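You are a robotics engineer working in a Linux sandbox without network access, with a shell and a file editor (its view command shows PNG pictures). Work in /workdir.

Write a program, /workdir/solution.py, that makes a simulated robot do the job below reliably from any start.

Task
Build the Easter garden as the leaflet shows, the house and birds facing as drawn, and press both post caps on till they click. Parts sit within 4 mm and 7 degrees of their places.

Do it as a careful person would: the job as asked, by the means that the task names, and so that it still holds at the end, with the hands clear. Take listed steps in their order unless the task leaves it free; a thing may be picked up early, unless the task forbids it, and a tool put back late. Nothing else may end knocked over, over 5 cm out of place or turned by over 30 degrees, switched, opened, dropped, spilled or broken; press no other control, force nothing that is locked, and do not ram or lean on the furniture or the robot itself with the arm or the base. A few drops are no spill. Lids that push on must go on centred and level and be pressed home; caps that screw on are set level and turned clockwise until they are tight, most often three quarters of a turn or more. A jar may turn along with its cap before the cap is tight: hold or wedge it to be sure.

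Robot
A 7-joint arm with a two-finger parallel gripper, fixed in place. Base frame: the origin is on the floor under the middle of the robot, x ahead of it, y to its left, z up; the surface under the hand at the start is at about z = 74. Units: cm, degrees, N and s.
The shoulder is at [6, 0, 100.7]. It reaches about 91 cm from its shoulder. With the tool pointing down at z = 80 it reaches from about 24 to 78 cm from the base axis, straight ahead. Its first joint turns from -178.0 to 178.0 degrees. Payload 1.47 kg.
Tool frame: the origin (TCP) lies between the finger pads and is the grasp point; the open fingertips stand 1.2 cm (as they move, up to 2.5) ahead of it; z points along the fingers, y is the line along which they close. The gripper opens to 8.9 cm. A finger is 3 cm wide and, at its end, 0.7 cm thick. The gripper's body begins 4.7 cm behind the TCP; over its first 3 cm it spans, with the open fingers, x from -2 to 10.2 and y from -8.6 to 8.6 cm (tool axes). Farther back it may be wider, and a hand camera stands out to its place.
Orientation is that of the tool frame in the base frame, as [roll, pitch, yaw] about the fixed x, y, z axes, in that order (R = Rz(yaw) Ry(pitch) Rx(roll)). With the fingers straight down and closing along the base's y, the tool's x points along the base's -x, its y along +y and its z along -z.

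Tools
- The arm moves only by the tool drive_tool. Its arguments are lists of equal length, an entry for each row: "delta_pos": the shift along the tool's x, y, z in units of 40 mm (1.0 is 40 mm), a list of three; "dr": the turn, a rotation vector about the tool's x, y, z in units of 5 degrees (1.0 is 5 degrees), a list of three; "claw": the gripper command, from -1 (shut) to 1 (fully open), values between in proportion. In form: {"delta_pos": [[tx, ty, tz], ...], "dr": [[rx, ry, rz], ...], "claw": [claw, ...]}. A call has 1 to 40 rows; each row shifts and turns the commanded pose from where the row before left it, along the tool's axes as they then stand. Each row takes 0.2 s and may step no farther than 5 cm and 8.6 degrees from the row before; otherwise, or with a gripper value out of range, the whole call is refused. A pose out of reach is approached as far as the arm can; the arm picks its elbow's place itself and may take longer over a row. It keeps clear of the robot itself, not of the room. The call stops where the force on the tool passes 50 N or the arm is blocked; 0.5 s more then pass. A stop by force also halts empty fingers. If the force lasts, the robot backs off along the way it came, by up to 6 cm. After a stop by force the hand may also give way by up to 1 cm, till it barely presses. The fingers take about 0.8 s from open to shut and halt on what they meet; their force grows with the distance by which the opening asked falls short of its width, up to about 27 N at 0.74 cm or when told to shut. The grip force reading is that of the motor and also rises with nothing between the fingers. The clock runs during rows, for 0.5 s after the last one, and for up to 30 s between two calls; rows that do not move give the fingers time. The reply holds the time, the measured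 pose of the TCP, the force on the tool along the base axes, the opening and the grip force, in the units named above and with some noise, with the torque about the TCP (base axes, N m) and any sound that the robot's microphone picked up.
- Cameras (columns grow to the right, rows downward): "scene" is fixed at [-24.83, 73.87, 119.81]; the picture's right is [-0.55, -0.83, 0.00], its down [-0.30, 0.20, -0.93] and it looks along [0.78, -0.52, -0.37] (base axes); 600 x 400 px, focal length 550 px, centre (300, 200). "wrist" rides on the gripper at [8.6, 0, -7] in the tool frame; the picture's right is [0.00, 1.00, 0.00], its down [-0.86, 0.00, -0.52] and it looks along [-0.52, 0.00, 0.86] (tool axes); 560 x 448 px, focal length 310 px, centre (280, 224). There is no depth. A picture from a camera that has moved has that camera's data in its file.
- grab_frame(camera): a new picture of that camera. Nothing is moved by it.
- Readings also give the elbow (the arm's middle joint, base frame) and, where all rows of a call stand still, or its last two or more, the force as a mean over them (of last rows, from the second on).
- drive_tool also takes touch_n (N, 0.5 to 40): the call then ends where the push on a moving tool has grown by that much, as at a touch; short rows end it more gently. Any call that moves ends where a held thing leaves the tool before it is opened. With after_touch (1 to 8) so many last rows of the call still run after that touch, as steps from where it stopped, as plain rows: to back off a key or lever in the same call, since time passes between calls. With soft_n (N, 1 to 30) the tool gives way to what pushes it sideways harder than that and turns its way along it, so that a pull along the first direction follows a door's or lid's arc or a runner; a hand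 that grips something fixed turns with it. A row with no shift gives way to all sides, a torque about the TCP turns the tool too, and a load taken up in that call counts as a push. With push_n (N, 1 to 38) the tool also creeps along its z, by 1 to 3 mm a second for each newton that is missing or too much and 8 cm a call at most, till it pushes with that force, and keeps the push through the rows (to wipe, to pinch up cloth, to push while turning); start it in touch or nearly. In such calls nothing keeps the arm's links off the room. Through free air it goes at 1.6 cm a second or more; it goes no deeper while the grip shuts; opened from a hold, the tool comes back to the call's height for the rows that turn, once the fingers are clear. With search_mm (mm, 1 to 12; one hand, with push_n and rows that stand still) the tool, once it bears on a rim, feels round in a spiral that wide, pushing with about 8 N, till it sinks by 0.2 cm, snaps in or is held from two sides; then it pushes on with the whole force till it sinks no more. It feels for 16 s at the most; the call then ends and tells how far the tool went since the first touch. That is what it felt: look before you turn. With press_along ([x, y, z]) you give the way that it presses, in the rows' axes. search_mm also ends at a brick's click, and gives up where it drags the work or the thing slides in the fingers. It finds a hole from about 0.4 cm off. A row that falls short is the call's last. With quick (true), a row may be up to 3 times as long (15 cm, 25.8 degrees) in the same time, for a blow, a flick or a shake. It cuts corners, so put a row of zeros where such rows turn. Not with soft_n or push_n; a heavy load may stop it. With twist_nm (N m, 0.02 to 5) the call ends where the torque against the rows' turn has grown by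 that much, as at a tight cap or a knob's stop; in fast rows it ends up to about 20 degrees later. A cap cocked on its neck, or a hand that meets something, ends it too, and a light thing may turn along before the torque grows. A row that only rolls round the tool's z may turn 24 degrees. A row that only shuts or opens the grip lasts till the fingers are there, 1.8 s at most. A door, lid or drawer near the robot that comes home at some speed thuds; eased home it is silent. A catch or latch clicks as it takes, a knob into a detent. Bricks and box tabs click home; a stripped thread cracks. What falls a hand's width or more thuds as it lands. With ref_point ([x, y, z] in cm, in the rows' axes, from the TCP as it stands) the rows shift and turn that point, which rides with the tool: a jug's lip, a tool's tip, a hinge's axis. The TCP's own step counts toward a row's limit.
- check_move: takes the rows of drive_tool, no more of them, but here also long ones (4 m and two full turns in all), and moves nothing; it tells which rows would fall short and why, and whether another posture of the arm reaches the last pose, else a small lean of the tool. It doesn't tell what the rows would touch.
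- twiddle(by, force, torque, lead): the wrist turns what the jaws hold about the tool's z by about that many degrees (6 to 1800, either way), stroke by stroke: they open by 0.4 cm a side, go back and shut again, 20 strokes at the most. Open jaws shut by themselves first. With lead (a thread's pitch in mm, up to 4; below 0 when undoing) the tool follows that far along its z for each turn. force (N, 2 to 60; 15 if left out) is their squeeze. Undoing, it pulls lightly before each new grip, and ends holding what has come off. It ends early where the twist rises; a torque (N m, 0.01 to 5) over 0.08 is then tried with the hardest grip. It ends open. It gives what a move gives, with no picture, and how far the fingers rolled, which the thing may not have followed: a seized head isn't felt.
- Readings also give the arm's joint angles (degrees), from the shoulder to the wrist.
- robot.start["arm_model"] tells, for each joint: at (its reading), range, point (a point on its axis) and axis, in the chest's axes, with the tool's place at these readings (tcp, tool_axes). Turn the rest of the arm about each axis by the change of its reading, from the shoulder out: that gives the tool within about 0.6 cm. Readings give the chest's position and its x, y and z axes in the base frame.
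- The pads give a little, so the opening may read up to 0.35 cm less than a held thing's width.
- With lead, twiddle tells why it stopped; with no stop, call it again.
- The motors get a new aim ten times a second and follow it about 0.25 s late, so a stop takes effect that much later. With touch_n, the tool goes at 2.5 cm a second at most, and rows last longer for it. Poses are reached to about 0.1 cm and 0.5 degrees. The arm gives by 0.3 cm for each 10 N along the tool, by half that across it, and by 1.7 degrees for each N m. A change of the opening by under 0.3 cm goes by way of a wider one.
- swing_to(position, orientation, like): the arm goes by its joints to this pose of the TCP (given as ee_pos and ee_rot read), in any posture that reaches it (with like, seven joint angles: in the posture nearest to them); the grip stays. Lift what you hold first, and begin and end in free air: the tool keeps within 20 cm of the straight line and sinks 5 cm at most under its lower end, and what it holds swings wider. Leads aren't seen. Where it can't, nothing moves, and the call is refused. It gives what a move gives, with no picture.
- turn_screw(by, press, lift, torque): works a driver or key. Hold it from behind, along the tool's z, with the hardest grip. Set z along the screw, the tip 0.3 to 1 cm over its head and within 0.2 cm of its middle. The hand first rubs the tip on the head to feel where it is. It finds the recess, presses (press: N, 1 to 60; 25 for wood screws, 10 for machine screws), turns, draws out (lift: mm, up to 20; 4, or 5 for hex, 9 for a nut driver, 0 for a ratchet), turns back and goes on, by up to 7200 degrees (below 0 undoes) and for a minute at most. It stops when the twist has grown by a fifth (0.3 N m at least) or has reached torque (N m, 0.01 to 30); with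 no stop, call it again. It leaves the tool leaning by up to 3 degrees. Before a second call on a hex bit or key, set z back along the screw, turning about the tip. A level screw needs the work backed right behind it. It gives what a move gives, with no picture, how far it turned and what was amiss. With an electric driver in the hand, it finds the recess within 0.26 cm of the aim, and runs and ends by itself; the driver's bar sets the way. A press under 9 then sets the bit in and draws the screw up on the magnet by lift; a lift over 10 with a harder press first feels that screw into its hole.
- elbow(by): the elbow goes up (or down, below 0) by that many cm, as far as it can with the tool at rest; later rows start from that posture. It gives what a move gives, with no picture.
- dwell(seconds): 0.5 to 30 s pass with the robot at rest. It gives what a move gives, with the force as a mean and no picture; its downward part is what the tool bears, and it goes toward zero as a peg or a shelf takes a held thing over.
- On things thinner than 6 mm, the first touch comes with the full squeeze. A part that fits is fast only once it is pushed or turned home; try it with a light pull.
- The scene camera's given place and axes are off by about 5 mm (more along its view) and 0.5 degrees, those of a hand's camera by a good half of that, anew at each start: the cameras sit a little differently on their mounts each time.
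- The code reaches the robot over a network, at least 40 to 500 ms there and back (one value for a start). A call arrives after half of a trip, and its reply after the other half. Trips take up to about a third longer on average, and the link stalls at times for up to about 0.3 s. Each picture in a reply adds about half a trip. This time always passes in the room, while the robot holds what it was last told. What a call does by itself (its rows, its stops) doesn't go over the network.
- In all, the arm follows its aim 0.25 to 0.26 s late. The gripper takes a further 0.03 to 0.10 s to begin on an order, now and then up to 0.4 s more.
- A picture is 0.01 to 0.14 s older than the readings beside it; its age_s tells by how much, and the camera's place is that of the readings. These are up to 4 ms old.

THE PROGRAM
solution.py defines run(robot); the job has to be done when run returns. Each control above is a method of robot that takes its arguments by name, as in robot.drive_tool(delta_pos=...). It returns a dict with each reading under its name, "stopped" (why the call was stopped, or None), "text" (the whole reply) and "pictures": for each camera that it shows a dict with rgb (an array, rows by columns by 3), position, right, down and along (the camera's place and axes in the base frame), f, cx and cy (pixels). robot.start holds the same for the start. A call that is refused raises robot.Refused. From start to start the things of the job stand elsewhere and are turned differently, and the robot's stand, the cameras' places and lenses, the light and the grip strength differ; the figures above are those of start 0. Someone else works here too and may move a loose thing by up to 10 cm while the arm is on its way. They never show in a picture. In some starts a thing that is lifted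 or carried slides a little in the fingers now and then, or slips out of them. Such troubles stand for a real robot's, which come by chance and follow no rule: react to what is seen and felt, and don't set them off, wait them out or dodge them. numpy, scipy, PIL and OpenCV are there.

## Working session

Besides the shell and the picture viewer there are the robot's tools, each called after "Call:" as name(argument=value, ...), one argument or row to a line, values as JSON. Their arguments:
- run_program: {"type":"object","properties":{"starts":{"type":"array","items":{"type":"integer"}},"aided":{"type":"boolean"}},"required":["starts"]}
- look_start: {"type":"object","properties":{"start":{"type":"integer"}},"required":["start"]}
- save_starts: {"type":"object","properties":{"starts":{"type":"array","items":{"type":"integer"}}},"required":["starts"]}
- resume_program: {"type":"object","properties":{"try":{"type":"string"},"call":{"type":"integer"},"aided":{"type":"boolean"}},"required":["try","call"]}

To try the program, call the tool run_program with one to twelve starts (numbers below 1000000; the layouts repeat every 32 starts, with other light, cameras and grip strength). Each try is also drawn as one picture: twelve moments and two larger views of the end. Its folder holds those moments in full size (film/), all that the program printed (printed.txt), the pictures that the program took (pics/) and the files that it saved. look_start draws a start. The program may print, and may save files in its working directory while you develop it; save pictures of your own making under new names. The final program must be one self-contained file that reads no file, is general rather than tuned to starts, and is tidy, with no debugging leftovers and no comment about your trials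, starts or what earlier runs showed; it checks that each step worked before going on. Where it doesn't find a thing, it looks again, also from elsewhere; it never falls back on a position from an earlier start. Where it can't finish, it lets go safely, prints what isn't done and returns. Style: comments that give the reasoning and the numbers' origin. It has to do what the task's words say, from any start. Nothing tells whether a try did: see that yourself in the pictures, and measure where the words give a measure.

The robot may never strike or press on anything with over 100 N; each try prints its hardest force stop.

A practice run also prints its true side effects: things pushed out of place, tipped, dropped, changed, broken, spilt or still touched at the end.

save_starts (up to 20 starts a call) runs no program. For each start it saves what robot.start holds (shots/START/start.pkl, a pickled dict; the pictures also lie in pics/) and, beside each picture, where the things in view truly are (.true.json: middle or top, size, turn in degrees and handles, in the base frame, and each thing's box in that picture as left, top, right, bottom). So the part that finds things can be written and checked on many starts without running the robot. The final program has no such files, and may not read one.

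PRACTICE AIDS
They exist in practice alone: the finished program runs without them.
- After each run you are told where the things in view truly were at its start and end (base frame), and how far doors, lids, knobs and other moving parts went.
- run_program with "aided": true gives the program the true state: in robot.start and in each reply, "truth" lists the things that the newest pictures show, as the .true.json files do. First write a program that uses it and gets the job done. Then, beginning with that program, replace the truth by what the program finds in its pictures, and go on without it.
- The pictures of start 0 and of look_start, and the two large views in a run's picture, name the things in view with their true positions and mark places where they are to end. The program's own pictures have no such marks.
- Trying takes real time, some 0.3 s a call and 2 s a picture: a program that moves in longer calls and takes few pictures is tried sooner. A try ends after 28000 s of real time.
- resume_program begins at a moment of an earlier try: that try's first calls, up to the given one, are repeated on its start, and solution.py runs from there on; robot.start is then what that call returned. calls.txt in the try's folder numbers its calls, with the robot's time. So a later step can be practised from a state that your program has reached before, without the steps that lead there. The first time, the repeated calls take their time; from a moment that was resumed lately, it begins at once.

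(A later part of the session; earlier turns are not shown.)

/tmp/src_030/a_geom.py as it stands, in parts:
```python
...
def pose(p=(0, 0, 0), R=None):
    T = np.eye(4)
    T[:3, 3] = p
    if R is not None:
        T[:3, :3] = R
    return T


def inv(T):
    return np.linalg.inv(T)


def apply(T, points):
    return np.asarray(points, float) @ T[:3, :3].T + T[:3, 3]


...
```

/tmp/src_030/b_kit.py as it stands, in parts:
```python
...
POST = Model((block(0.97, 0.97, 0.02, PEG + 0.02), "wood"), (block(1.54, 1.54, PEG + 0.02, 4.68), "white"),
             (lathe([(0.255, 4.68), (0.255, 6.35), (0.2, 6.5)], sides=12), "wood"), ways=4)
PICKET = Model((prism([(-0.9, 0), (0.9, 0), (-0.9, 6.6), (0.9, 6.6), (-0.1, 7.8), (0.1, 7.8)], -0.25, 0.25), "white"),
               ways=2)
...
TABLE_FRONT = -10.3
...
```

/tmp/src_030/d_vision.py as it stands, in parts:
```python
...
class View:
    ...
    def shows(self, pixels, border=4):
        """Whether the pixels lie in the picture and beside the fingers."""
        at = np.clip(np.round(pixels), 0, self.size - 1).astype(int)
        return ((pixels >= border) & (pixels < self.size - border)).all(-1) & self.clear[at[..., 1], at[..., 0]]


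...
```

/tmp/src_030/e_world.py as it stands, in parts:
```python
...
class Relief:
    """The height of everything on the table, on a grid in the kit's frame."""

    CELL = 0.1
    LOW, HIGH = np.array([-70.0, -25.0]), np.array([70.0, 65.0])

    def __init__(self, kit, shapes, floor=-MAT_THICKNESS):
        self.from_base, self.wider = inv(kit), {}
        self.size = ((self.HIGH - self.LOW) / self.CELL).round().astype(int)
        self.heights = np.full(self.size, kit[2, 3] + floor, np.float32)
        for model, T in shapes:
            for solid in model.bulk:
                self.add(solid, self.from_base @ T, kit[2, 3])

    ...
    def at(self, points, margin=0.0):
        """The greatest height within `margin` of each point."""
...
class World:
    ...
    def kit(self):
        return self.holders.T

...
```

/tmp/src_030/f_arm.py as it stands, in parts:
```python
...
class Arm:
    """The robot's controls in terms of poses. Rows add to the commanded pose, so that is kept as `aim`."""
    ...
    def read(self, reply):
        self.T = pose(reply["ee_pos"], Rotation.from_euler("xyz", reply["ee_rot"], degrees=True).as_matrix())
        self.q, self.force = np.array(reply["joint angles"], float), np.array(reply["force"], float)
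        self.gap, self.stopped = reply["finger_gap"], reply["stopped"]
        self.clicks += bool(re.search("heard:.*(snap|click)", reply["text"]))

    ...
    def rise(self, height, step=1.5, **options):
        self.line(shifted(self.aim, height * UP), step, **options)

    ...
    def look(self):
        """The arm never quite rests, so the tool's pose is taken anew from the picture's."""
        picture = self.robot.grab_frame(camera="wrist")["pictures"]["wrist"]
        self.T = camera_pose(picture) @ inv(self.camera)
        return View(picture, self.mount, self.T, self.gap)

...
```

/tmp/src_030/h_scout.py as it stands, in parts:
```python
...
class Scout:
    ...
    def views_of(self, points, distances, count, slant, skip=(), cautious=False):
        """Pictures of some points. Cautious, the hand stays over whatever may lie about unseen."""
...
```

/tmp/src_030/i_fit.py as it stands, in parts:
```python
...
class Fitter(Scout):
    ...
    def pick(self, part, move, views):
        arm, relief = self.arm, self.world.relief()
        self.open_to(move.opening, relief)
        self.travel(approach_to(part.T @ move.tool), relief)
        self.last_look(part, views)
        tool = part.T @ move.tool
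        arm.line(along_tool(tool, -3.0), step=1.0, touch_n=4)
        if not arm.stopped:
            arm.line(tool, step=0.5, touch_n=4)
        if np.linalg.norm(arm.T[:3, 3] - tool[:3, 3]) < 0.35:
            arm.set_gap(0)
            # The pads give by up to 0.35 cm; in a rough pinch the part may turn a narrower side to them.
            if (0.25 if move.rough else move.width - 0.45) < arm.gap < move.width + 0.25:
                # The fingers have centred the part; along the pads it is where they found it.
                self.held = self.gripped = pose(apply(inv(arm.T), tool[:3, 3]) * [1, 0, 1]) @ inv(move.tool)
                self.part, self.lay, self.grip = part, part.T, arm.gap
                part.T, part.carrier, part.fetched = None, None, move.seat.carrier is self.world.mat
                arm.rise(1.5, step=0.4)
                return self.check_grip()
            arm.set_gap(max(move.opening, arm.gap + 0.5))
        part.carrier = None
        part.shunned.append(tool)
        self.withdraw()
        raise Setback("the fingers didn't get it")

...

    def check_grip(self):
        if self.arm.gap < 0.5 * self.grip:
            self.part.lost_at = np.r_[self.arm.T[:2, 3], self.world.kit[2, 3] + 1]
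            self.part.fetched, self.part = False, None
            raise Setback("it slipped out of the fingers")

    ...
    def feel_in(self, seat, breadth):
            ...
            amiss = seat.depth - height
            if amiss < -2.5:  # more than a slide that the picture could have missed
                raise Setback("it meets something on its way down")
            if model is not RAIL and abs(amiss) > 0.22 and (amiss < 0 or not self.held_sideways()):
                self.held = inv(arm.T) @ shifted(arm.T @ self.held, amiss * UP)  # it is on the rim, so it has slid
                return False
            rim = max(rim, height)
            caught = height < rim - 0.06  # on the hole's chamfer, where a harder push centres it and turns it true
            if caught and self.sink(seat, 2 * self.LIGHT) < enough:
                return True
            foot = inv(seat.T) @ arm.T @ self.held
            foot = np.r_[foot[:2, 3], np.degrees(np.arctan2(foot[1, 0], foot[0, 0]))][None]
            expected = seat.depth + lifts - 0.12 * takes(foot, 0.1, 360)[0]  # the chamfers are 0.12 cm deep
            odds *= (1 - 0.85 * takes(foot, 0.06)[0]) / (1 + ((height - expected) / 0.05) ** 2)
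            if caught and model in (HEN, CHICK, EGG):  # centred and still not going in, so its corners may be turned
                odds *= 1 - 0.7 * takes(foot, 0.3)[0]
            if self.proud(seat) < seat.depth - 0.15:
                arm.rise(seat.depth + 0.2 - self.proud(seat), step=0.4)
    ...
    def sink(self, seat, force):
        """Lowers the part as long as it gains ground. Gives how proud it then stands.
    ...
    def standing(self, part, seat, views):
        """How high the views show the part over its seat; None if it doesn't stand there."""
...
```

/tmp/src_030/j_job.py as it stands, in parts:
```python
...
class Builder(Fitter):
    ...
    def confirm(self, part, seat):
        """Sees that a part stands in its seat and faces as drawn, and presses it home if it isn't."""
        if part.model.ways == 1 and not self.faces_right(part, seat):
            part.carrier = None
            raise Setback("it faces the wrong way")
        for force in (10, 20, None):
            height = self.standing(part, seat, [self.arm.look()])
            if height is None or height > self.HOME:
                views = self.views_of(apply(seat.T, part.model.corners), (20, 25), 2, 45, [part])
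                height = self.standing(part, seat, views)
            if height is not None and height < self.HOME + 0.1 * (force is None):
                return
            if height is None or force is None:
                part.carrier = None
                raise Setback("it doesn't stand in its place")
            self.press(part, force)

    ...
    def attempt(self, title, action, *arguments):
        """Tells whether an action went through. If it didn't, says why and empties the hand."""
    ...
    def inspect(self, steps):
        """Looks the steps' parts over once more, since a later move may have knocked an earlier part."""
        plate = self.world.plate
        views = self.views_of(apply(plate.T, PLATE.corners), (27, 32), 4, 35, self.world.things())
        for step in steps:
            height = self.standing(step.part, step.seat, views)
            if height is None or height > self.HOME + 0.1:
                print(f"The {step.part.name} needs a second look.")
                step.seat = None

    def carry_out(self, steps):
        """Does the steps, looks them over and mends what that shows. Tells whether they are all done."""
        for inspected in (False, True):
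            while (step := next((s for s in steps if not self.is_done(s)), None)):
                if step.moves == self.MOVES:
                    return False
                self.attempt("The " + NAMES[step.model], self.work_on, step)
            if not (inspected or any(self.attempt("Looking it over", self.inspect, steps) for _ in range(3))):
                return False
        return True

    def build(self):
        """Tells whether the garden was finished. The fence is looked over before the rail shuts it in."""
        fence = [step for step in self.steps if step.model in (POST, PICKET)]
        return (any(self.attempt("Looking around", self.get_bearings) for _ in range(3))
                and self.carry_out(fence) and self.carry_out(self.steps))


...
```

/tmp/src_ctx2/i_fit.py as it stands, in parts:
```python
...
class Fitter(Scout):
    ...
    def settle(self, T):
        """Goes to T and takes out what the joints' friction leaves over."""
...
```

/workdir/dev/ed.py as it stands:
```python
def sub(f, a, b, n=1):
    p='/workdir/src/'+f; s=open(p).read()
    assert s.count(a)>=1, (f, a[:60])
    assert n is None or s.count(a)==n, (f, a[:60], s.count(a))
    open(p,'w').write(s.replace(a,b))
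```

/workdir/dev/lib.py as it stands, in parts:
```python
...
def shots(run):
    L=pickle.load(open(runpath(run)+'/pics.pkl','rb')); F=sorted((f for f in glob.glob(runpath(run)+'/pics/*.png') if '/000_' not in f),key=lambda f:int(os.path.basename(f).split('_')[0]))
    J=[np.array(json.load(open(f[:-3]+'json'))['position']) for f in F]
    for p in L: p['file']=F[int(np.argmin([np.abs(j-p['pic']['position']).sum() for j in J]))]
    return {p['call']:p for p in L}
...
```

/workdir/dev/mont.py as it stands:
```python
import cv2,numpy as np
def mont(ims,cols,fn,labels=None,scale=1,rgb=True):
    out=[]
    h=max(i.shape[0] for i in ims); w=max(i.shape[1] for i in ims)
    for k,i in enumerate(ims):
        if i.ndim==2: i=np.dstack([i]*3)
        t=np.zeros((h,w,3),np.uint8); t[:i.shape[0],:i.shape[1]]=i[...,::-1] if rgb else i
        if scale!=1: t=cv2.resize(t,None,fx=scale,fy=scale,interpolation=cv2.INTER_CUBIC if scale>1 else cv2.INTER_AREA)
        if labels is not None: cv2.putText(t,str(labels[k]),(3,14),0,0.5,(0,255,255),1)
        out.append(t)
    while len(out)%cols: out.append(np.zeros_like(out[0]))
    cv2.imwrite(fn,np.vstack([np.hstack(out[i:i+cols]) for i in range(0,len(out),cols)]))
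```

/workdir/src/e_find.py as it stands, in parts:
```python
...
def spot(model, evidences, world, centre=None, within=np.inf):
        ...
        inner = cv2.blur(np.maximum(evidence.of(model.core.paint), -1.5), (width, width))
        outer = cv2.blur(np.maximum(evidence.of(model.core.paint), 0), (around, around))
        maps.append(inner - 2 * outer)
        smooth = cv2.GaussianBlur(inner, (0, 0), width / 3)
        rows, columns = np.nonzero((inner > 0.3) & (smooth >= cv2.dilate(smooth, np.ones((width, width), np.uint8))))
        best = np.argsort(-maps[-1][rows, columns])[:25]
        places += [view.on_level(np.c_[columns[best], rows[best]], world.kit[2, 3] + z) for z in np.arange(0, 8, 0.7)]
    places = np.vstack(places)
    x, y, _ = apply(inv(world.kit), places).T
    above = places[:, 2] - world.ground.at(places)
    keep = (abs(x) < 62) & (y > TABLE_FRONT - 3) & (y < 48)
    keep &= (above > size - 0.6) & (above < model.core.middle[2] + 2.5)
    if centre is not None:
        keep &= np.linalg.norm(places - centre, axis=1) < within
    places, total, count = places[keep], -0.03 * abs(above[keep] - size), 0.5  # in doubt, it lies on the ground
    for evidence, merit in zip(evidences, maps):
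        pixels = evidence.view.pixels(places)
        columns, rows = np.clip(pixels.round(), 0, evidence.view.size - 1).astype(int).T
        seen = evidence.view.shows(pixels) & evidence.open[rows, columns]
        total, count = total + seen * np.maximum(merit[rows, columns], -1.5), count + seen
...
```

```bash
cd /workdir/dev; PYTHONPATH=. python3 - <<'E'
from ed import sub
sub('f_arm.py','''        """The arm never quite rests, so the tool's pose is taken anew from the picture's."""
        picture =''','''        """A picture is up to 0.14 s older than its pose, so the arm settles first. The pose is then taken from it."""
        self.read(self.robot.dwell(seconds=0.5))
        picture =''')
sub('e_world.py','''    LOW, HIGH = np.array([-70.0, -25.0]), np.array([70.0, 65.0])
''','''    # The table ends at a wall 67 cm to the right, and as far to the left stand the things of another job.
    LOW, HIGH = np.array([-63.0, -25.0]), np.array([65.0, 65.0])
''')
sub('e_world.py','''        for model, T in shapes:
            for solid in model.bulk:
''','''        self.heights[:5] = self.heights[-5:] = kit[2, 3] + 100  # the rim stands for all that is beyond it
        for model, T in shapes:
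            for solid in model.bulk:
''')
sub('e_find.py','''    x, y, _ = apply(inv(world.kit), places).T
    above = places[:, 2] - world.ground.at(places)
    keep = (abs(x) < 62) & (y > TABLE_FRONT - 3) & (y < 48)
''','''    x, y, _ = apply(inv(world.kit), places).T
    above = places[:, 2] - world.ground.at(places)
    keep = (abs(x) < 60) & (y > TABLE_FRONT - 3) & (y < 48)
''')
sub('j_job.py','''            height = self.standing(part, seat, [self.arm.look()])
            if height is None or height > self.HOME:
                views = self.views_of(apply(seat.T, part.model.corners), (20, 25), 2, 45, [part])
                height = self.standing(part, seat, views)
            if height is not None and height < self.HOME + 0.1 * (force is None):
''','''            height = self.standing(part, seat, [self.arm.look()])
            for slant in (45, 20, 60):  # white before white or a sheen may hide its edges from one side
                if height is None or height > self.HOME and slant == 45:
                    views = self.views_of(apply(seat.T, part.model.corners), (20, 25), 2, slant, [part])
                    height = self.standing(part, seat, views)
            if height is not None and height < self.HOME + 0.1 * (force is None):
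''')
sub('j_job.py','''        for step in steps:
            height = self.standing(step.part, step.seat, views)
            if height is None or height > self.HOME + 0.1:
                print(f"The {step.part.name} needs a second look.")
                step.seat = None
''','''        heights = [self.standing(step.part, step.seat, views) for step in steps]
        for step, height in zip(steps, heights):
            doubtful = height is None or height > self.HOME + 0.1
            if doubtful and not self.attempt("The " + step.part.name, self.confirm, step.part, step.seat):
                step.seat = None
''')
sub('j_job.py','''        fence = [step for step in self.steps if step.model in (POST, PICKET)]
        return (any(self.attempt("Looking around", self.get_bearings) for _ in range(3))
                and self.carry_out(fence) and self.carry_out(self.steps))
''','''        fence = [step for step in self.steps if step.model in (POST, PICKET)]
        return (any(self.attempt("Looking around", self.get_bearings) for _ in range(3))
                and self.carry_out(fence) and self.carry_out([step for step in self.steps if step not in fence]))
''')
E
grep -n "seat.carrier\|is_done" ../src/j_job.py | head -30; cat mk.sh
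```

```text
219:        return seat if seat.carrier is self.world.plate else None
279:    def is_done(self, step):
311:            while (step := next((s for s in steps if not self.is_done(s)), None)):
333:        left = [NAMES[step.model] for step in builder.steps if not builder.is_done(step)]
#!/bin/bash
# mk.sh [STEPS] [RESUME] [VERBOSE] [extra.py]
cd /workdir; printf '\nSTEPS=%s\nRESUME=%s\nVERBOSE=%s\n' "${1:-None}" "${2:-None}" "${3:-False}" > dev/cfg.py
cat src/*.py dev/cfg.py dev/hooks.py $4 > solution.py; python3 -m py_compile solution.py
```

```bash
cd /workdir/dev; PYTHONPATH=. python3 - <<'E'
from ed import sub
sub('j_job.py','''    def carry_out(self, steps):
        """Does the steps, looks them over and mends what that shows. Tells whether they are all done."""
''','''    def carry_out(self, steps, watched):
        """Does the steps, looks the watched ones over and mends what that shows. Tells whether all are done."""
''')
sub('j_job.py','self.inspect, steps) for _ in range(3)))','self.inspect, watched) for _ in range(3)))')
sub('j_job.py','''        return (any(self.attempt("Looking around", self.get_bearings) for _ in range(3))
                and self.carry_out(fence) and self.carry_out([step for step in self.steps if step not in fence]))
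''','''        return (any(self.attempt("Looking around", self.get_bearings) for _ in range(3))
                and self.carry_out(fence, fence) and self.carry_out(self.steps, self.steps[len(fence):]))
''')
E
cat > x_settle.py <<'E'

def extra_hooks():
    look = Arm.look
    def spy(arm):
        T0 = arm.T; r = arm.robot; d = r.dwell; got = []
        class R:
            def dwell(s, **k): o = d(**k); got.append(o); return o
            def __getattr__(s, n): return getattr(r, n)
        arm.robot = R()
        try: v = look(arm)
        finally: arm.robot = r
        o = got[0]; T1 = pose(o['ee_pos'], Rotation.from_euler('xyz', o['ee_rot'], degrees=True).as_matrix()); far = np.array([0, 0, 15.])
        with open('settle.txt', 'a') as f: f.write(f"{STATE['calls']} {np.linalg.norm(apply(T1,far)-apply(T0,far)):.3f} {np.linalg.norm(apply(arm.T,far)-apply(T1,far)):.3f}\n")
        return v
    Arm.look = spy
E
./mk.sh None None False dev/x_settle.py; awk 'length>120' ../src/*.py
```

```text
(no output)
```

Call:
run_program(
  starts=[42,40],
)

```text
start 42: the program ran to its end; ended at 1940 s after 1128 calls; force stops 0; side effects: none; picture: runs/031_start42/film.png
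truly, at the start (base frame, cm): fence picket middle [52.0, 18.5, 78.6], turned -90.0 degrees; fence picket middle [52.0, 13.5, 78.6], turned -90.0 degrees; fence picket middle [52.0, 8.5, 78.6], turned -90.0 degrees; fence picket middle [45.0, 18.5, 78.6], turned -90.0 degrees; fence picket middle [45.0, 13.5, 78.6], turned -90.0 degrees; fence picket middle [45.0, 8.5, 78.6], turned -90.0 degrees; fence post middle [37.5, 16.0, 78.0], turned -90.0 degrees; fence post middle [37.5, 9.5, 78.0], turned -90.0 degrees; fence rail middle [31.0, -12.0, 75.8], turned -90.0 degrees; hen house middle [30.5, -44.0, 78.0], turned 169.0 degrees; hen house roof middle [40.5, -48.3, 76.0], turned -180.0 degrees; wooden tulip middle [48.9, -51.1, 75.0], turned 36.0 degrees; wooden tulip middle [49.7, -41.1, 75.3], turned -19.0 degrees; wooden tulip middle [38.7, -38.7, 75.3], turned 100.0 degrees; wooden hen middle [25.6, -16.7, 77.7], turned 0.0 degrees; peg chick middle [30.0, -50.2, 77.3], turned 20.0 degrees
truly, at the end (base frame, cm): fence picket middle [51.5, -20.4, 79.3], turned 90.0 degrees; fence picket middle [51.6, -17.0, 79.3], turned 90.0 degrees; fence picket middle [51.5, -13.6, 79.3], turned 91.0 degrees; fence picket middle [51.5, -10.2, 79.3], turned 90.0 degrees; fence picket middle [51.6, -6.8, 79.3], turned 90.0 degrees; fence picket middle [51.5, -3.4, 79.3], turned 90.0 degrees; fence post middle [51.6, -24.0, 78.7], turned -180.0 degrees; fence post middle [51.5, 0.1, 78.7], turned -90.0 degrees; fence rail middle [51.5, -11.9, 80.6], turned -90.0 degrees; hen house middle [46.1, -2.8, 78.9], turned -90.0 degrees; hen house roof middle [46.1, -2.8, 82.6], turned 90.0 degrees; wooden tulip middle [47.1, -16.7, 79.0], turned -76.0 degrees; wooden tulip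 middle [47.3, -19.9, 79.0], turned 99.0 degrees; wooden tulip middle [47.1, -23.4, 79.0], turned -175.0 degrees; wooden hen middle [46.1, -11.3, 78.6], turned -90.0 degrees; peg chick middle [40.9, -7.1, 78.2], turned -90.0 degrees
The picket: it didn't go in.
The pink tulip: it slipped out of the fingers.
The pink tulip: it slipped out of the fingers.
The pink tulip: it slipped out of the fingers.
The pink tulip: the arm stopped: the held thing left the tool; the commanded pose is now the measured one.
Setting it down: it slipped out of the fingers.
The garden is built, and both caps have clicked.

start 40: the program ran to its end; ended at 1691 s after 1042 calls; force stops 0; side effects: none; picture: runs/031_start40/film.png
truly, at the start (base frame, cm): fence picket middle [30.8, 56.9, 78.6], turned -45.0 degrees; fence picket middle [34.3, 53.4, 78.6], turned -45.0 degrees; fence picket middle [37.8, 49.9, 78.6], turned -45.0 degrees; fence picket middle [25.8, 52.0, 78.6], turned -45.0 degrees; fence picket middle [29.3, 48.4, 78.6], turned -45.0 degrees; fence picket middle [32.9, 44.9, 78.6], turned -45.0 degrees; fence post middle [22.3, 44.9, 78.0], turned -45.0 degrees; fence post middle [26.9, 40.3, 78.0], turned -45.0 degrees; fence rail middle [37.5, 20.5, 75.8], turned -45.0 degrees; hen house middle [64.5, -5.9, 78.0], turned 11.0 degrees; hen house roof middle [50.4, 5.0, 76.0], turned 31.0 degrees; wooden tulip middle [56.7, 15.4, 75.3], turned 168.0 degrees; wooden tulip middle [60.6, 14.0, 75.3], turned 28.0 degrees; wooden tulip middle [75.0, 21.5, 75.0], turned 125.0 degrees; wooden hen middle [34.3, 15.2, 77.7], turned 9.0 degrees; peg chick middle [56.2, -7.6, 77.3], turned 72.0 degrees
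truly, at the end (base frame, cm): fence picket middle [58.1, 29.1, 79.3], turned 135.0 degrees; fence picket middle [55.7, 31.5, 79.3], turned 135.0 degrees; fence picket middle [53.3, 33.9, 79.3], turned 135.0 degrees; fence picket middle [50.9, 36.3, 79.3], turned 135.0 degrees; fence picket middle [48.5, 38.7, 79.3], turned 135.0 degrees; fence picket middle [46.1, 41.1, 79.3], turned -45.0 degrees; fence post middle [60.6, 26.6, 78.7], turned -45.0 degrees; fence post middle [43.6, 43.6, 78.7], turned -45.0 degrees; fence rail middle [52.1, 35.1, 80.6], turned 135.0 degrees; hen house middle [41.8, 37.8, 78.9], turned -45.0 degrees; hen house roof middle [41.8, 37.8, 82.6], turned 135.0 degrees; wooden tulip middle [52.4, 28.6, 79.0], turned -128.0 degrees; wooden tulip middle [54.7, 26.2, 79.0], turned -138.0 degrees; wooden tulip middle [57.1, 23.9, 79.0], turned -143.0 degrees; wooden hen middle [47.8, 31.7, 78.6], turned -44.0 degrees; peg chick middle [41.2, 31.0, 78.2], turned -44.0 degrees
The garden is built, and both caps have clicked.
```

```bash
cd /workdir/dev; for r in 42 40; do python3 -c "
import numpy as np
a=np.loadtxt('/workdir/runs/031_start$r/settle.txt'); print(len(a), np.percentile(a[:,1],(10,50,90,100)), np.percentile(a[:,2],(10,50,90,100)))"; python3 -W ignore sumlog.py 31s$r | cut -c1-220; done; grep -h "get_bearings" ../runs/03[01]_start4[02]/log.txt
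```

```text
205 [0.014 0.034 0.073 0.139] [0.0214 0.044  0.0706 0.106 ]
## 31s42

35/42s 0 post#0 [plate c0.1 w1.60 l0/0]rr.
64/77s 1 post#0 [plate c0.0 w1.60 l0/0]rr.
94/110s 2 picket#0 [plate c0.0 w0.50 l0/0] R(-0.16,-0.10,0.23;-2,s-0) R(-0.13,0.01,0.22;-1,s-0). hs:False R(0.30,0.01,-0.01;3,s0).
131/158s 3 picket#0 [plate c0.0 w0.50 l0/0]rr.^
159/206s 4 picket#0 [plate c0.0 w0.50 l0/0]rr.
188/295s 5 picket#0 [plate c0.0 w0.50 l0/0]rr.r........r. !!insert it didn't go in recover holding R(0.19,0.06,0.05;1,s0)
247/525s 5 picket#1 [R mat c2.5 w1.80 l0/0]
282/646s 5 picket#2 [plate c20.0 w1.80 l42/48]rr.
320/775s 6 picket#0 [plate c0.0 w0.50 l0/0] R(-0.08,-0.14,-0.05;-0,s-0)r...
353/882s 7 picket#0 [plate c0.0 w0.50 l0/0]rr. inspect all
396/987s 8 rail#0 [plate c1.8 w1.70 l10/10] R(-0.26,-0.02,0.15;-5,s-0) replan now R(0.21,0.01,0.02;4,s0).
422/1068s 9 cap#0 [mat c22.6 w2.02 l6/10]r
456/1211s 9 cap#1 [plate c8.0 w2.02 l62/27]rr.
493/1336s 10 cap#0 [plate c8.0 w2.02 l58/27]rr...
537/1433s 11 house#0 [plate c0.0 w4.80 l0/0] R(0.04,-0.06,0.44;-0,s0) replan nowr.
586/1519s 12 roof#0 [plate c0.3 w4.80 l0/0]rr.
623/1597s 13 red tulip#0 [mat c11.1 w2.15 l10/16]r
654/1698s 13 red tulip#1 [plate c4.7 w2.15 l62/21]rr.
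690/1800s 14 pink tulip#0 [R mat c1.8 w2.49 l17/17] <710:left the tool> !!pick it slipped out of the fingers
710/1902s 14 pink tulip#1 search pink tulip [R mat c2.2 w2.14 l19/19] <738:left the tool> !!pick it slipped out of the fingers
738/2022s 14 pink tulip#2 search pink tulip [R mat c1.6 w2.15 l18/18] <766:left the tool> !!pick it slipped out of the fingers
766/2145s 14 pink tulip#3 search pink tulip [mat c14.6 w0.60 l2/5]r
806/2285s 14 pink tulip#4 [plate c4.2 w2.15 l50/33] <826:left the tool> !!work_on the arm stopped: the held thing left the tool; the commanded  recover holding
826/2323s 14 pink tulip#5 search pink tulip [plate c3.8 w2.15 l62/21]rr.
874/2442s 15 purple tulip#0 [plate c4.1 w2.15 l50/32]rr..
913/2535s 16 hen#0 [plate c2.5 w2.60 l10/10]rr.^
965/2653s 17 chick#0 [plate c1.7 w2.90 l20/20]rr.
1011/2746s 18 chick#0 [plate c2.3 w2.90 l20/20]rr.
1065/2835s 19 egg#0 [plate c1.6 w2.60 l20/20] R(-0.05,-0.11,0.04;-0,s-8) replan nowrr.^ inspect all
end 2941s
168 [0.014 0.036 0.075 0.136] [0.017 0.033 0.048 0.071]
## 31s40

35/40s 0 post#0 [plate c0.0 w1.60 l0/0]rr.
65/79s 1 post#0 [plate c0.0 w1.60 l0/0]rr.
96/112s 2 picket#0 [plate c0.0 w0.50 l0/0]rr..
127/146s 3 picket#0 [plate c0.0 w0.50 l0/0]rr.
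156/185s 4 picket#0 [plate c0.0 w0.50 l0/0]rr.^
188/279s 5 picket#0 [plate c0.0 w0.50 l0/0]rr..
221/394s 6 picket#0 [plate c0.0 w0.50 l0/0]rr.^
251/495s 7 picket#0 [plate c0.0 w0.50 l0/0]rr.. inspect all
296/625s 8 rail#0 [plate c1.3 w1.70 l10/10]rr.
323/716s 9 cap#0 [plate c1.2 w2.02 l0/0]rr.
361/827s 10 cap#0 [plate c1.2 w2.02 l0/0]rr.
398/928s 11 house#0 [plate c0.0 w4.00 l0/0]rr.
447/1033s 12 roof#0 [plate c0.3 w4.80 l0/0]rr.
482/1128s 13 red tulip#0 [mat c13.3 w0.60 l2/3] R(-0.11,-0.03,-0.16;1,s-0)
513/1264s 13 red tulip#1 [plate c4.0 w2.15 l62/21]rr.
550/1331s 14 pink tulip#0 [none] [R mat c1.0 w7.35 l7/7]
578/1385s 14 pink tulip#1 [plate c4.2 w2.15 l46/37]rr.
615/1452s 15 purple tulip#0 [mat c10.0 w2.15 l10/16]r
648/1534s 15 purple tulip#1 [plate c4.2 w2.15 l50/33]rr.
685/1600s 16 hen#0 [plate c0.5 w2.60 l0/0]r R(-0.08,0.03,0.23;2,s-0).^.^.
743/1694s 17 chick#0 [plate c2.5 w2.90 l20/20]rr..
794/1834s 18 chick#0 [mat c22.3 w2.90 l34/28] ref ref R(-0.19,-0.06,0.07;2,s-2)
830/1948s 18 chick#1 [holders c15.1 w2.90 l62/36]rr..
870/2097s 18 chick#2 [plate c1.7 w2.90 l20/20]rr..
913/2209s 19 egg#0 [plate c1.6 w2.60 l20/20] R(-0.10,-0.03,0.14;-0,s3)r..^..^.^r.^.^......^r........^ inspect all
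end 2708s
[  24    91] get_bearings -> kit [37.51 20.39 74.58] mount [ 0.32  0.06 -0.02] leaflet [-2.95 31.91 -0.6 ] tilt 0 yaw 3
[  24    93] get_bearings -> kit [ 30.88 -11.96  74.69] mount [-0.29 -0.03  0.46] leaflet [-6.53 30.89 -0.6 ] tilt 0 yaw -5
[  35    40] get_bearings -> kit [37.48 20.45 74.64] mount [ 0.21  0.19 -0.08] leaflet [-2.95 31.9  -0.6 ] tilt 0 yaw 3
[  35    41] get_bearings -> kit [ 30.9  -12.01  74.69] mount [-0.24 -0.09  0.48] leaflet [-6.32 30.93 -0.6 ] tilt 0 yaw -4
```

```bash
cd /workdir/dev; awk '/==== 19 egg move 0/,/inspect/' ../runs/031_start40/log.txt | grep -v "TOUCH" | cut -c1-170 | head -70; awk '/==== 5 picket move 0/,/==== 5 picket move 1/' ../runs/031_start42/log.txt | grep -v TOUCH | cut -c1-170
```

```text
[ 913  2209] work_on ==== 19 egg move 0
[ 922  2229]   identify -> egg [10.79 -6.68  2.28] tilt 0 yaw -38 sup 0.80 paint 1.6 area 20.2 merit 81.0
[ 922  2232]   plan -> to plate [ 9.64 10.69  0.89] tilt 0 yaw -90 cost 1.6 risk 0.7 w 2.60 open 3.4 lean 20/20 cam [ 0.9  0.3 -0.3] [ 0.8 -0.5 -0.3] tcp [0.07 0.1  4.14]
[ 926  2248]     last_look -> [ 0.   -0.01 -0.01]
[ 930  2257]   pick -> gap 2.52 of 2.6 off [-0.03  0.    0.03]
[ 935  2268]     track -> plate True [0.08 0.09] -0.40
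[ 935  2268]   regard -> True foot moved [-0.1  -0.03  0.14] turn(tool) [-1.2 -0.1 -3.2] spin 3.4
[ 939  2278]     regard -> True foot moved [-0.02  0.01  0.01] turn(tool) [-0.3 -0.2 -0.2] spin 0.3
[ 942  2292]     sink -> aim [ 0. -0.] -0.0 hover [-0.06  0.03  1.42] end [-0.01  0.02  1.04] 0.1 F [0.1 0.2 1.2]
[ 945  2305]     sink -> aim [ 0. -0.] -0.0 hover [0.   0.02 1.39] end [-0.09 -0.09  0.94] 0.0 F [0.5 0.2 1.2]
[ 946  2312]     sink -> HARD aim [-0.09 -0.09] 0.0 hover [-0.09 -0.09  0.94] end [-0.06 -0.11  0.92] 0.1 F [-1.3 -0.7  1.9]
[ 950  2328]     sink -> aim [-0.04 -0.05] -10.6 hover [-0.    0.07  1.42] end [-0.09 -0.05  1.01] -10.7 F [-0.1 -0.3  0.7]
[ 953  2347]     sink -> aim [-0.03 -0.08] 8.8 hover [-0.02  0.04  1.45] end [-0.05 -0.13  0.92] 8.7 F [-1.3  0.4  0.6]
[ 954  2354]     sink -> HARD aim [-0.05 -0.13] 8.7 hover [-0.05 -0.13  0.92] end [-0.05 -0.13  0.91] 8.7 F [-0.3  1.1  0.3]
[ 958  2374]     sink -> aim [-0.08 -0.15] -8.9 hover [-0.05 -0.1   1.38] end [-0.12 -0.11  0.96] -8.8 F [0.3 0.2 0.3]
[ 959  2382]     sink -> HARD aim [-0.12 -0.11] -8.8 hover [-0.12 -0.11  0.96] end [-0.11 -0.1   0.95] -8.8 F [-0.6  0.   1.5]
[ 963  2390]     regard -> True foot moved [0.   0.01 0.  ] turn(tool) [-0.3  0.1 -0.4] spin 0.5
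[ 966  2409]     sink -> aim [ 0. -0.] -0.0 hover [ 0.05 -0.08  1.33] end [-0.02 -0.09  0.92] -0.2 F [0.3 0.2 0.5]
[ 967  2417]     sink -> HARD aim [-0.02 -0.09] -0.2 hover [-0.02 -0.09  0.92] end [-0.03 -0.09  0.91] -0.3 F [-1.   0.5  2.1]
[ 971  2436]     sink -> aim [-0.07 -0.08] 13.8 hover [-0.06 -0.12  1.36] end [-0.01 -0.13  0.96] 14.3 F [-1.6  0.6  0.4]
[ 972  2442]     sink -> HARD aim [-0.01 -0.13] 14.3 hover [-0.01 -0.13  0.96] end [-0.02 -0.11  0.97] 14.2 F [-0.3  0.3  0.8]
[ 975  2455]     sink -> aim [-0.02 -0.06] -13.8 hover [-0.08 -0.1   1.35] end [-0.11 -0.14  1.  ] -13.8 F [-0.4  0.2  0.1]
[ 978  2470]     sink -> aim [-0.01 -0.03] -13.8 hover [ 0.02 -0.02  1.33] end [-0.03 -0.04  1.01] -13.8 F [0.5 1.5 1.1]
[ 981  2481]     sink -> aim [-0.   -0.11] -14.2 hover [-0.09 -0.12  1.37] end [-0.07 -0.08  1.  ] -14.3 F [0.8 0.3 0.7]
[ 985  2497]     sink -> aim [ 0.05 -0.07] -10.4 hover [ 0.09 -0.01  1.43] end [-0.03 -0.07  0.98] -10.8 F [0.5 0.9 1.3]
[ 988  2512]     sink -> aim [ 0.02 -0.1 ] -20.0 hover [ 0.19 -0.18  1.39] end [ 0.09 -0.14  1.04] -19.9 F [-0.7  0.3  0.1]
[ 991  2526]     sink -> aim [-0.04 -0.03] 3.8 hover [-0.13 -0.07  1.35] end [-0.09 -0.05  0.93] 3.7 F [-0.1  0.5  1.1]
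[ 992  2531]     sink -> HARD aim [-0.09 -0.05] 3.7 hover [-0.09 -0.05  0.93] end [-0.07 -0.07  0.92] 3.7 F [-0.5  0.1  0.2]
[ 996  2537]     regard -> True foot moved [0.   0.01 0.  ] turn(tool) [-0.3  0.2  0.1] spin 0.0
[ 999  2550]     sink -> aim [0.02 0.04] 20.0 hover [-0.07  0.1   1.28] end [ 0.03 -0.02  1.02] 20.0 F [1.  0.2 0. ]
[1002  2565]     sink -> aim [-0.02  0.01] -17.8 hover [-0.07  0.06  1.35] end [-0.09  0.06  1.02] -17.6 F [-0.7 -0.8 -0.2]
[1005  2583]     sink -> aim [0.02 0.1 ] 20.0 hover [0.05 0.11 1.38] end [-0.03  0.03  1.05] 19.7 F [0.6 0.5 1.1]
[1008  2598]     sink -> aim [-0.13 -0.19] -20.0 hover [-0.12 -0.25  1.4 ] end [-0.2  -0.22  1.01] -19.7 F [-1.1  0.8  0.9]
[1011  2612]     sink -> aim [-0.04 -0.3 ] -20.0 hover [ 0.03 -0.31  1.47] end [-0.06 -0.27  1.01] -20.2 F [-1.   0.   1.1]
[1014  2631]     sink -> aim [-0.01  0.23] -20.0 hover [-0.09  0.18  1.44] end [-0.03  0.2   1.01] -19.9 F [-0.3 -0.5  1.7]
[1017  2648]     sink -> aim [0.16 0.14] 20.0 hover [0.16 0.13 1.4 ] end [0.14 0.07 1.06] 19.9 F [ 1.1 -0.2  1.2]
[1020  2659]     sink -> aim [-0.18 -0.08] -0.1 hover [-0.06 -0.04  1.48] end [-0.09 -0.1   0.9 ] 0.3 F [-0.5  0.5 -0.5]
[1021  2668]       . 7.0 F [-3.1, -1.8, 2.1] gap 2.55 foot [-0.11 -0.1   0.46] 0.3 |  | 
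[1022  2674]     sink -> HARD aim [-0.09 -0.1 ] 0.3 hover [-0.09 -0.1   0.9 ] end [-0.13 -0.09 -0.07] 0.3 F [-1.3 -1.8  1.8]
[1028  2682]   standing -> egg -0.07 n1 [-0.04  0.03 -0.07] turn 1.1
[1028  2682] inspect all
[ 188   295] work_on ==== 5 picket move 0
[ 188   296]   plan -> to plate [ 1.76 20.54  0.81] tilt 0 yaw 180 cost 0.0 risk 0.0 w 0.50 open 1.3 lean 0/0 cam [-1. -0.  0.] [ 1. -0. -0.] tcp [0.   0.   6.67]
[ 192   308]       track -> holders True [-0.07 -0.02] -0.02
[ 192   308]     last_look -> [-0.09 -0.02 -0.01]
[ 196   319]   pick -> gap 0.52 of 0.5 off [-0.01  0.    0.08]
[ 204   341]   regard -> True foot moved [-0.05 -0.07 -0.07] turn(tool) [-0.   0.3  0.5] spin -0.5
[ 208   354]     regard -> True foot moved [-0.   -0.03 -0.05] turn(tool) [0.  0.6 0.1] spin -0.1
[ 210   366]     sink -> aim [ 0. -0.] 0.0 hover [ 0.04 -0.07  1.53] end [ 0.04 -0.07  1.53] 0.1 F [-0.5  0.6  1.1]
[ 213   373]     regard -> True foot moved [ 0.06 -0.06  0.02] turn(tool) [ 0.5  0.4 -0.2] spin 0.2
[ 215   384]     sink -> aim [ 0. -0.] 0.0 hover [0.02 0.02 1.5 ] end [-0.    0.01  1.19] -0.2 F [0.1 0.1 1. ]
[ 217   396]     sink -> aim [-0.05 -0.  ] 0.0 hover [-0.03  0.02  1.47] end [-0.04  0.02  1.2 ] 0.3 F [-0.1  0.4  1.4]
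[ 219   409]     sink -> aim [ 0.08 -0.02] 0.0 hover [0.03 0.03 1.51] end [ 0.04 -0.04  1.2 ] -0.1 F [ 0.8 -1.   1.2]
[ 221   420]     sink -> aim [-0.13 -0.03] 0.0 hover [-0.01 -0.05  1.48] end [-0.03  0.03  1.21] -0.1 F [0.  0.9 0.6]
[ 223   431]     sink -> aim [-0.13 -0.06] 0.0 hover [-0.06 -0.01  1.33] end [-0.08 -0.08  1.22] -0.0 F [ 0.5 -0.1  0.1]
[ 225   443]     sink -> aim [0.13 0.03] 0.0 hover [-0.06  0.05  1.49] end [-0.03  0.01  1.21] -0.1 F [-0.3 -0.5  1.2]
[ 227   456]     sink -> aim [0.15 0.04] 0.0 hover [0.03 0.09 1.45] end [0.1  0.09 1.18] 0.1 F [ 1.4 -0.8  0.6]
[ 229   470]     sink -> aim [ 0.18 -0.  ] 0.0 hover [0.2  0.07 1.48] end [0.22 0.01 1.19] 0.1 F [ 0.6 -0.8  0.9]
[ 232   476]       track -> plate True [-0.07  0.09] 0.15
[ 232   476]     regard -> True foot moved [-0.11  0.01 -0.09] turn(tool) [-0.1 -0.1  0.1] spin -0.1
[ 234   486]     sink -> aim [ 0.14 -0.11] -0.1 hover [ 0.14 -0.11  2.43] end [ 0.14 -0.06  2.42] -0.1 F [0.1 0.8 0.1]
[ 235   489]     SETBACK in insert it didn't go in
[ 235   489]   SETBACK in work_on it didn't go in
[ 235   489] recover holding
[ 240   504]   regard -> True foot moved [0.19 0.06 0.05] turn(tool) [-0.3  1.2 -0. ] spin 0.0
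[ 247   525] work_on ==== 5 picket move 1
```

```bash
cd /workdir/dev; awk '/==== 14 pink tulip move 0/,/==== 15/' ../runs/031_start42/log.txt | cut -c1-230 | head -70; OMP_NUM_THREADS=1 python3 -W ignore -c "
from lib import *
P=shots('31s42'); print([k for k in P if 188<k<250], [k for k in P if 690<k<830]);P=shots('31s40'); print([k for k in P if 913<k])"
```

```text
[ 690  1800] work_on ==== 14 pink tulip move 0
[ 702  1820]   identify -> pink tulip [29.23 18.42  0.69] tilt 83 yaw 29 sup 0.80 paint 2.3 area 23.5 merit 110.9
[ 702  1856]   plan -> ROUGH to mat [15.18  2.5   0.83] tilt 83 yaw -31 cost 1.8 risk 1.6 w 2.49 open 3.4 lean 17/17 cam [-0.7  0.7 -0.2] [ 0.2  1.  -0.2] tcp [-2.36  0.58  7.02]
[ 706  1890]     last_look -> [-0.   -0.    0.01]
[ 709  1896]     . F [-2.4, 1.0, 1.7] gap 2.22  |  | 
[ 710  1902]     . F [0.5, 0.3, 0.0] gap 0.02  | row 4: the held thing left the tool | 
[ 710  1902]     SETBACK in pick it slipped out of the fingers
[ 710  1902]   SETBACK in work_on it slipped out of the fingers
[ 710  1902] work_on ==== 14 pink tulip move 1
[ 710  1902]   search pink tulip
[ 721  1920]     identify -> pink tulip [28.53 17.95  0.73] tilt 82 yaw 108 sup 0.89 paint 2.4 area 23.9 merit 120.0
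[ 730  1935]   identify -> pink tulip [28.48 17.94  0.66] tilt 83 yaw 96 sup 0.76 paint 2.2 area 24.0 merit 106.7
[ 730  1970]   plan -> ROUGH to mat [14.33  2.18  0.8 ] tilt 83 yaw 67 cost 2.2 risk 1.8 w 2.14 open 3.1 lean 19/19 cam [-0.7  0.7  0. ] [-0.3  1.   0. ] tcp [ 2.55 -0.35  6.71]
[ 734  2009]     last_look -> [-0.01 -0.    0.02]
[ 737  2018]     . F [-0.2, -0.9, 11.4] gap 0.92  |  | 
[ 738  2022]     . F [-0.7, -0.4, 0.5] gap 0.0  | row 4: the held thing left the tool | 
[ 738  2022]     SETBACK in pick it slipped out of the fingers
[ 738  2022]   SETBACK in work_on it slipped out of the fingers
[ 738  2022] work_on ==== 14 pink tulip move 2
[ 738  2022]   search pink tulip
[ 749  2044]     identify -> pink tulip [27.85 17.02  0.74] tilt 83 yaw -106 sup 0.91 paint 2.5 area 23.4 merit 121.6
[ 758  2061]   identify -> pink tulip [27.85 17.06  0.74] tilt 83 yaw 47 sup 0.86 paint 2.1 area 23.5 merit 111.2
[ 758  2095]   plan -> ROUGH to mat [15.32  2.53  0.85] tilt 83 yaw -13 cost 1.6 risk 1.3 w 2.15 open 3.0 lean 18/18 cam [-0.9  0.5 -0. ] [-0.  1. -0.] tcp [-2.14  1.44  6.15]
[ 762  2133]     last_look -> [-0.01  0.    0.01]
[ 766  2145]     . F [0.0, -0.7, 1.7] gap 0.0  | row 4: the held thing left the tool | 
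[ 766  2145]     SETBACK in pick it slipped out of the fingers
[ 766  2145]   SETBACK in work_on it slipped out of the fingers
[ 766  2145] work_on ==== 14 pink tulip move 3
[ 766  2145]   search pink tulip
[ 777  2164]     identify -> pink tulip [27.64 17.29  0.74] tilt 83 yaw 59 sup 0.88 paint 2.5 area 23.3 merit 119.7
[ 786  2179]   identify -> pink tulip [27.66 17.3   0.71] tilt 83 yaw 57 sup 0.79 paint 2.4 area 23.2 merit 110.9
[ 786  2211]   plan -> to mat [12.74  0.52  0.3 ] tilt 83 yaw 58 cost 14.6 risk 6.8 w 0.60 open 1.4 lean 2/5 cam [ 0.9 -0.4 -0. ] [ 0.9 -0.4 -0. ] tcp [-1.68  1.41  2.64]
[ 790  2250]     last_look -> [ 0. -0. -0.]
[ 794  2259]   pick -> gap 0.61 of 0.6 off [0.03 0.   0.05]
[ 799  2271]   regard -> True foot moved [-0.01 -0.06 -0.03] turn(tool) [ 0.  -0.8 -0.4] spin 0.1
[ 802  2279]   . 2 F [-0.5, -0.3, 0.4] gap 0.61  | row 11: TOUCH | 
[ 806  2285] work_on ==== 14 pink tulip move 4
[ 816  2301]   identify -> pink tulip [15.96 -1.02  0.66] tilt 83 yaw 60 sup 0.90 paint 2.6 area 24.4 merit 129.6
[ 816  2303]   plan -> to plate [ 8.07 16.1   0.79] tilt 0 yaw -135 cost 4.2 risk 3.0 w 2.15 open 3.0 lean 50/33 cam [-0.6  0.3  0.8] [ 0.8 -0.1 -0.5] tcp [-1.04  1.45  7.12]
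[ 820  2309]     last_look -> [-0. -0. -0.]
[ 824  2317]   pick -> gap 2.03 of 2.15 off [-0.02  0.   -0.02]
[ 826  2323]   . F [-0.6, 2.1, 0.2] gap 0.0  | the held thing left the tool | stopped: the held thing left the tool; the commanded pose is now the measured one
[ 826  2323]   SETBACK in work_on the arm stopped: the held thing left the tool; the commanded pose is now the measured one
[ 826  2323] recover holding
[ 826  2323] work_on ==== 14 pink tulip move 5
[ 826  2323]   search pink tulip
[ 837  2339]     identify -> pink tulip [18.77 -0.16  0.82] tilt 83 yaw -125 sup 0.87 paint 2.6 area 24.3 merit 127.6
[ 846  2356]   identify -> pink tulip [18.74 -0.17  0.77] tilt 83 yaw -137 sup 0.95 paint 2.6 area 23.7 merit 128.3
[ 846  2358]   plan -> to plate [ 8.07 16.1   0.79] tilt 0 yaw 30 cost 3.8 risk 2.6 w 2.15 open 3.0 lean 62/21 cam [-0.4  0.3  0.9] [ 0.9  0.1 -0.4] tcp [ 1.26 -0.63  7.18]
[ 851  2368]     last_look -> [-0.  0. -0.]
[ 855  2377]   pick -> gap 2.07 of 2.15 off [-0.06 -0.   -0.05]
[ 861  2394]   regard -> True foot moved [-0.04 -0.11  0.  ] turn(tool) [ 0.9 -0.3  0.3] spin -0.6
[ 865  2406]     regard -> True foot moved [ 0.02  0.02 -0.03] turn(tool) [-0.4  0.5  0.2] spin -0.0
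[ 868  2431]       . 10.0 F [-1.3, -0.5, 8.3] gap 2.07 foot [0.12 0.2  0.06] 0.1 |  | 
[ 868  2431]     sink -> aim [-0.  0.] 0.0 hover [0.01 0.07 1.56] end [0.12 0.2  0.06] 0.1 F [-1.3 -0.5  8.3]
[ 874  2442]   standing -> pink tulip -0.02 n1 [ 0.1   0.17 -0.03] turn 3.0
[ 874  2442] work_on ==== 15 purple tulip move 0
[192, 204, 208, 213, 232, 240] [696, 699, 702, 706, 715, 718, 721, 724, 727, 730, 734, 743, 746, 749, 752, 755, 758, 762, 771, 774, 777, 780, 783, 786, 790, 799, 810, 813, 816, 820]
[916, 919, 922, 926, 935, 939, 963, 996, 1028, 1032, 1035, 1038, 1041]
```

```bash
cd /workdir/dev; PYTHONPATH=. python3 - <<'E'
from ed import sub
sub('i_fit.py','''            if caught and self.sink(seat, 2 * self.LIGHT) < enough:
''','''            if caught and self.sink(seat, (1 + breadth) * self.LIGHT) < enough:
''')
sub('i_fit.py','''                arm.rise(1.5, step=0.4)
                return self.check_grip()
''','''                arm.rise(1.5, step=0.4)
                if self.slipped():
                    part.shunned.append(tool)
                return self.check_grip()
''')
sub('i_fit.py','''    def check_grip(self):
        if self.arm.gap < 0.5 * self.grip:
''','''    def slipped(self):
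        return self.arm.gap < 0.5 * self.grip

    def check_grip(self):
        if self.slipped():
''')
sub('f_arm.py','''        """A picture is up to 0.14 s older than its pose, so the arm settles first. The pose is then taken from it."""
''','''        """A picture is up to 0.14 s older than the pose given with it, so the arm gets time to settle first."""
''')
E
sed -n 1,75p ../src/a_geom.py; cat build.sh; awk 'length>120' ../src/*.py; python3 -m pyflakes ../solution.py 2>&1 | head -3
```

```text
"""Builds the Easter garden in the leaflet's order.

The plate and the loose parts are found by their paints and measured by fitting their outlines to
wrist-camera pictures. For each part a grasp is planned that suits both where it lies and where it
goes; where there is none, it is first stood in a holder or turned on the mat. Over its hole the
part is looked at in the fingers, felt in with light dabs, and looked at again once it is let go.
After any setback the hand is emptied and the step starts again from new pictures.
"""
import contextlib
import copy
import functools
import itertools
import re

import cv2
import numpy as np
from scipy.optimize import least_squares
from scipy.spatial import ConvexHull, cKDTree
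from scipy.spatial.transform import Rotation

# ---------------------------------------------------------------------------------------------
# Poses (4 x 4 matrices, cm) and convex solids
# ---------------------------------------------------------------------------------------------

X_AXIS, Y_AXIS, UP = np.eye(3)


def unit(v):
    v = np.asarray(v, float)
    return v / np.maximum(np.linalg.norm(v, axis=-1, keepdims=True), 1e-12)


def turn(axis, degrees):
    return Rotation.from_rotvec(unit(axis) * np.radians(degrees)).as_matrix()


def turn_between(a, b):
    """The shortest rotation that takes direction a to direction b."""
    axis = np.cross(a, b)
    if np.linalg.norm(axis) < 1e-9:
        axis = np.cross(a, [0.6, 0.48, 0.64])
    return turn(axis, angle(a, b))


def angle(a, b):
    return np.degrees(np.arccos(np.clip((unit(a) * unit(b)).sum(-1), -1, 1)))


def turn_size(Ra, Rb):
    return np.degrees(np.arccos(np.clip(((Ra * Rb).sum((-1, -2)) - 1) / 2, -1, 1)))


def all_around(count):
    """Directions spread evenly over the sphere."""
    z, a = 1 - (2 * np.arange(count) + 1) / count, np.arange(count) * np.pi * (3 - np.sqrt(5))
    return np.c_[np.sqrt(1 - z * z) * np.cos(a), np.sqrt(1 - z * z) * np.sin(a), z]


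def pose(p=(0, 0, 0), R=None):
    T = np.eye(4)
    T[:3, 3] = p
    if R is not None:
        T[:3, :3] = R
    return T


def inv(T):
    return np.linalg.inv(T)


def apply(T, points):
    return np.asarray(points, float) @ T[:3, :3].T + T[:3, 3]


def shifted(T, by):
#!/bin/bash
cd /workdir; cat src/*.py "$@" > solution.py; python3 -m py_compile solution.py
python3.13: No module named pyflakes
```

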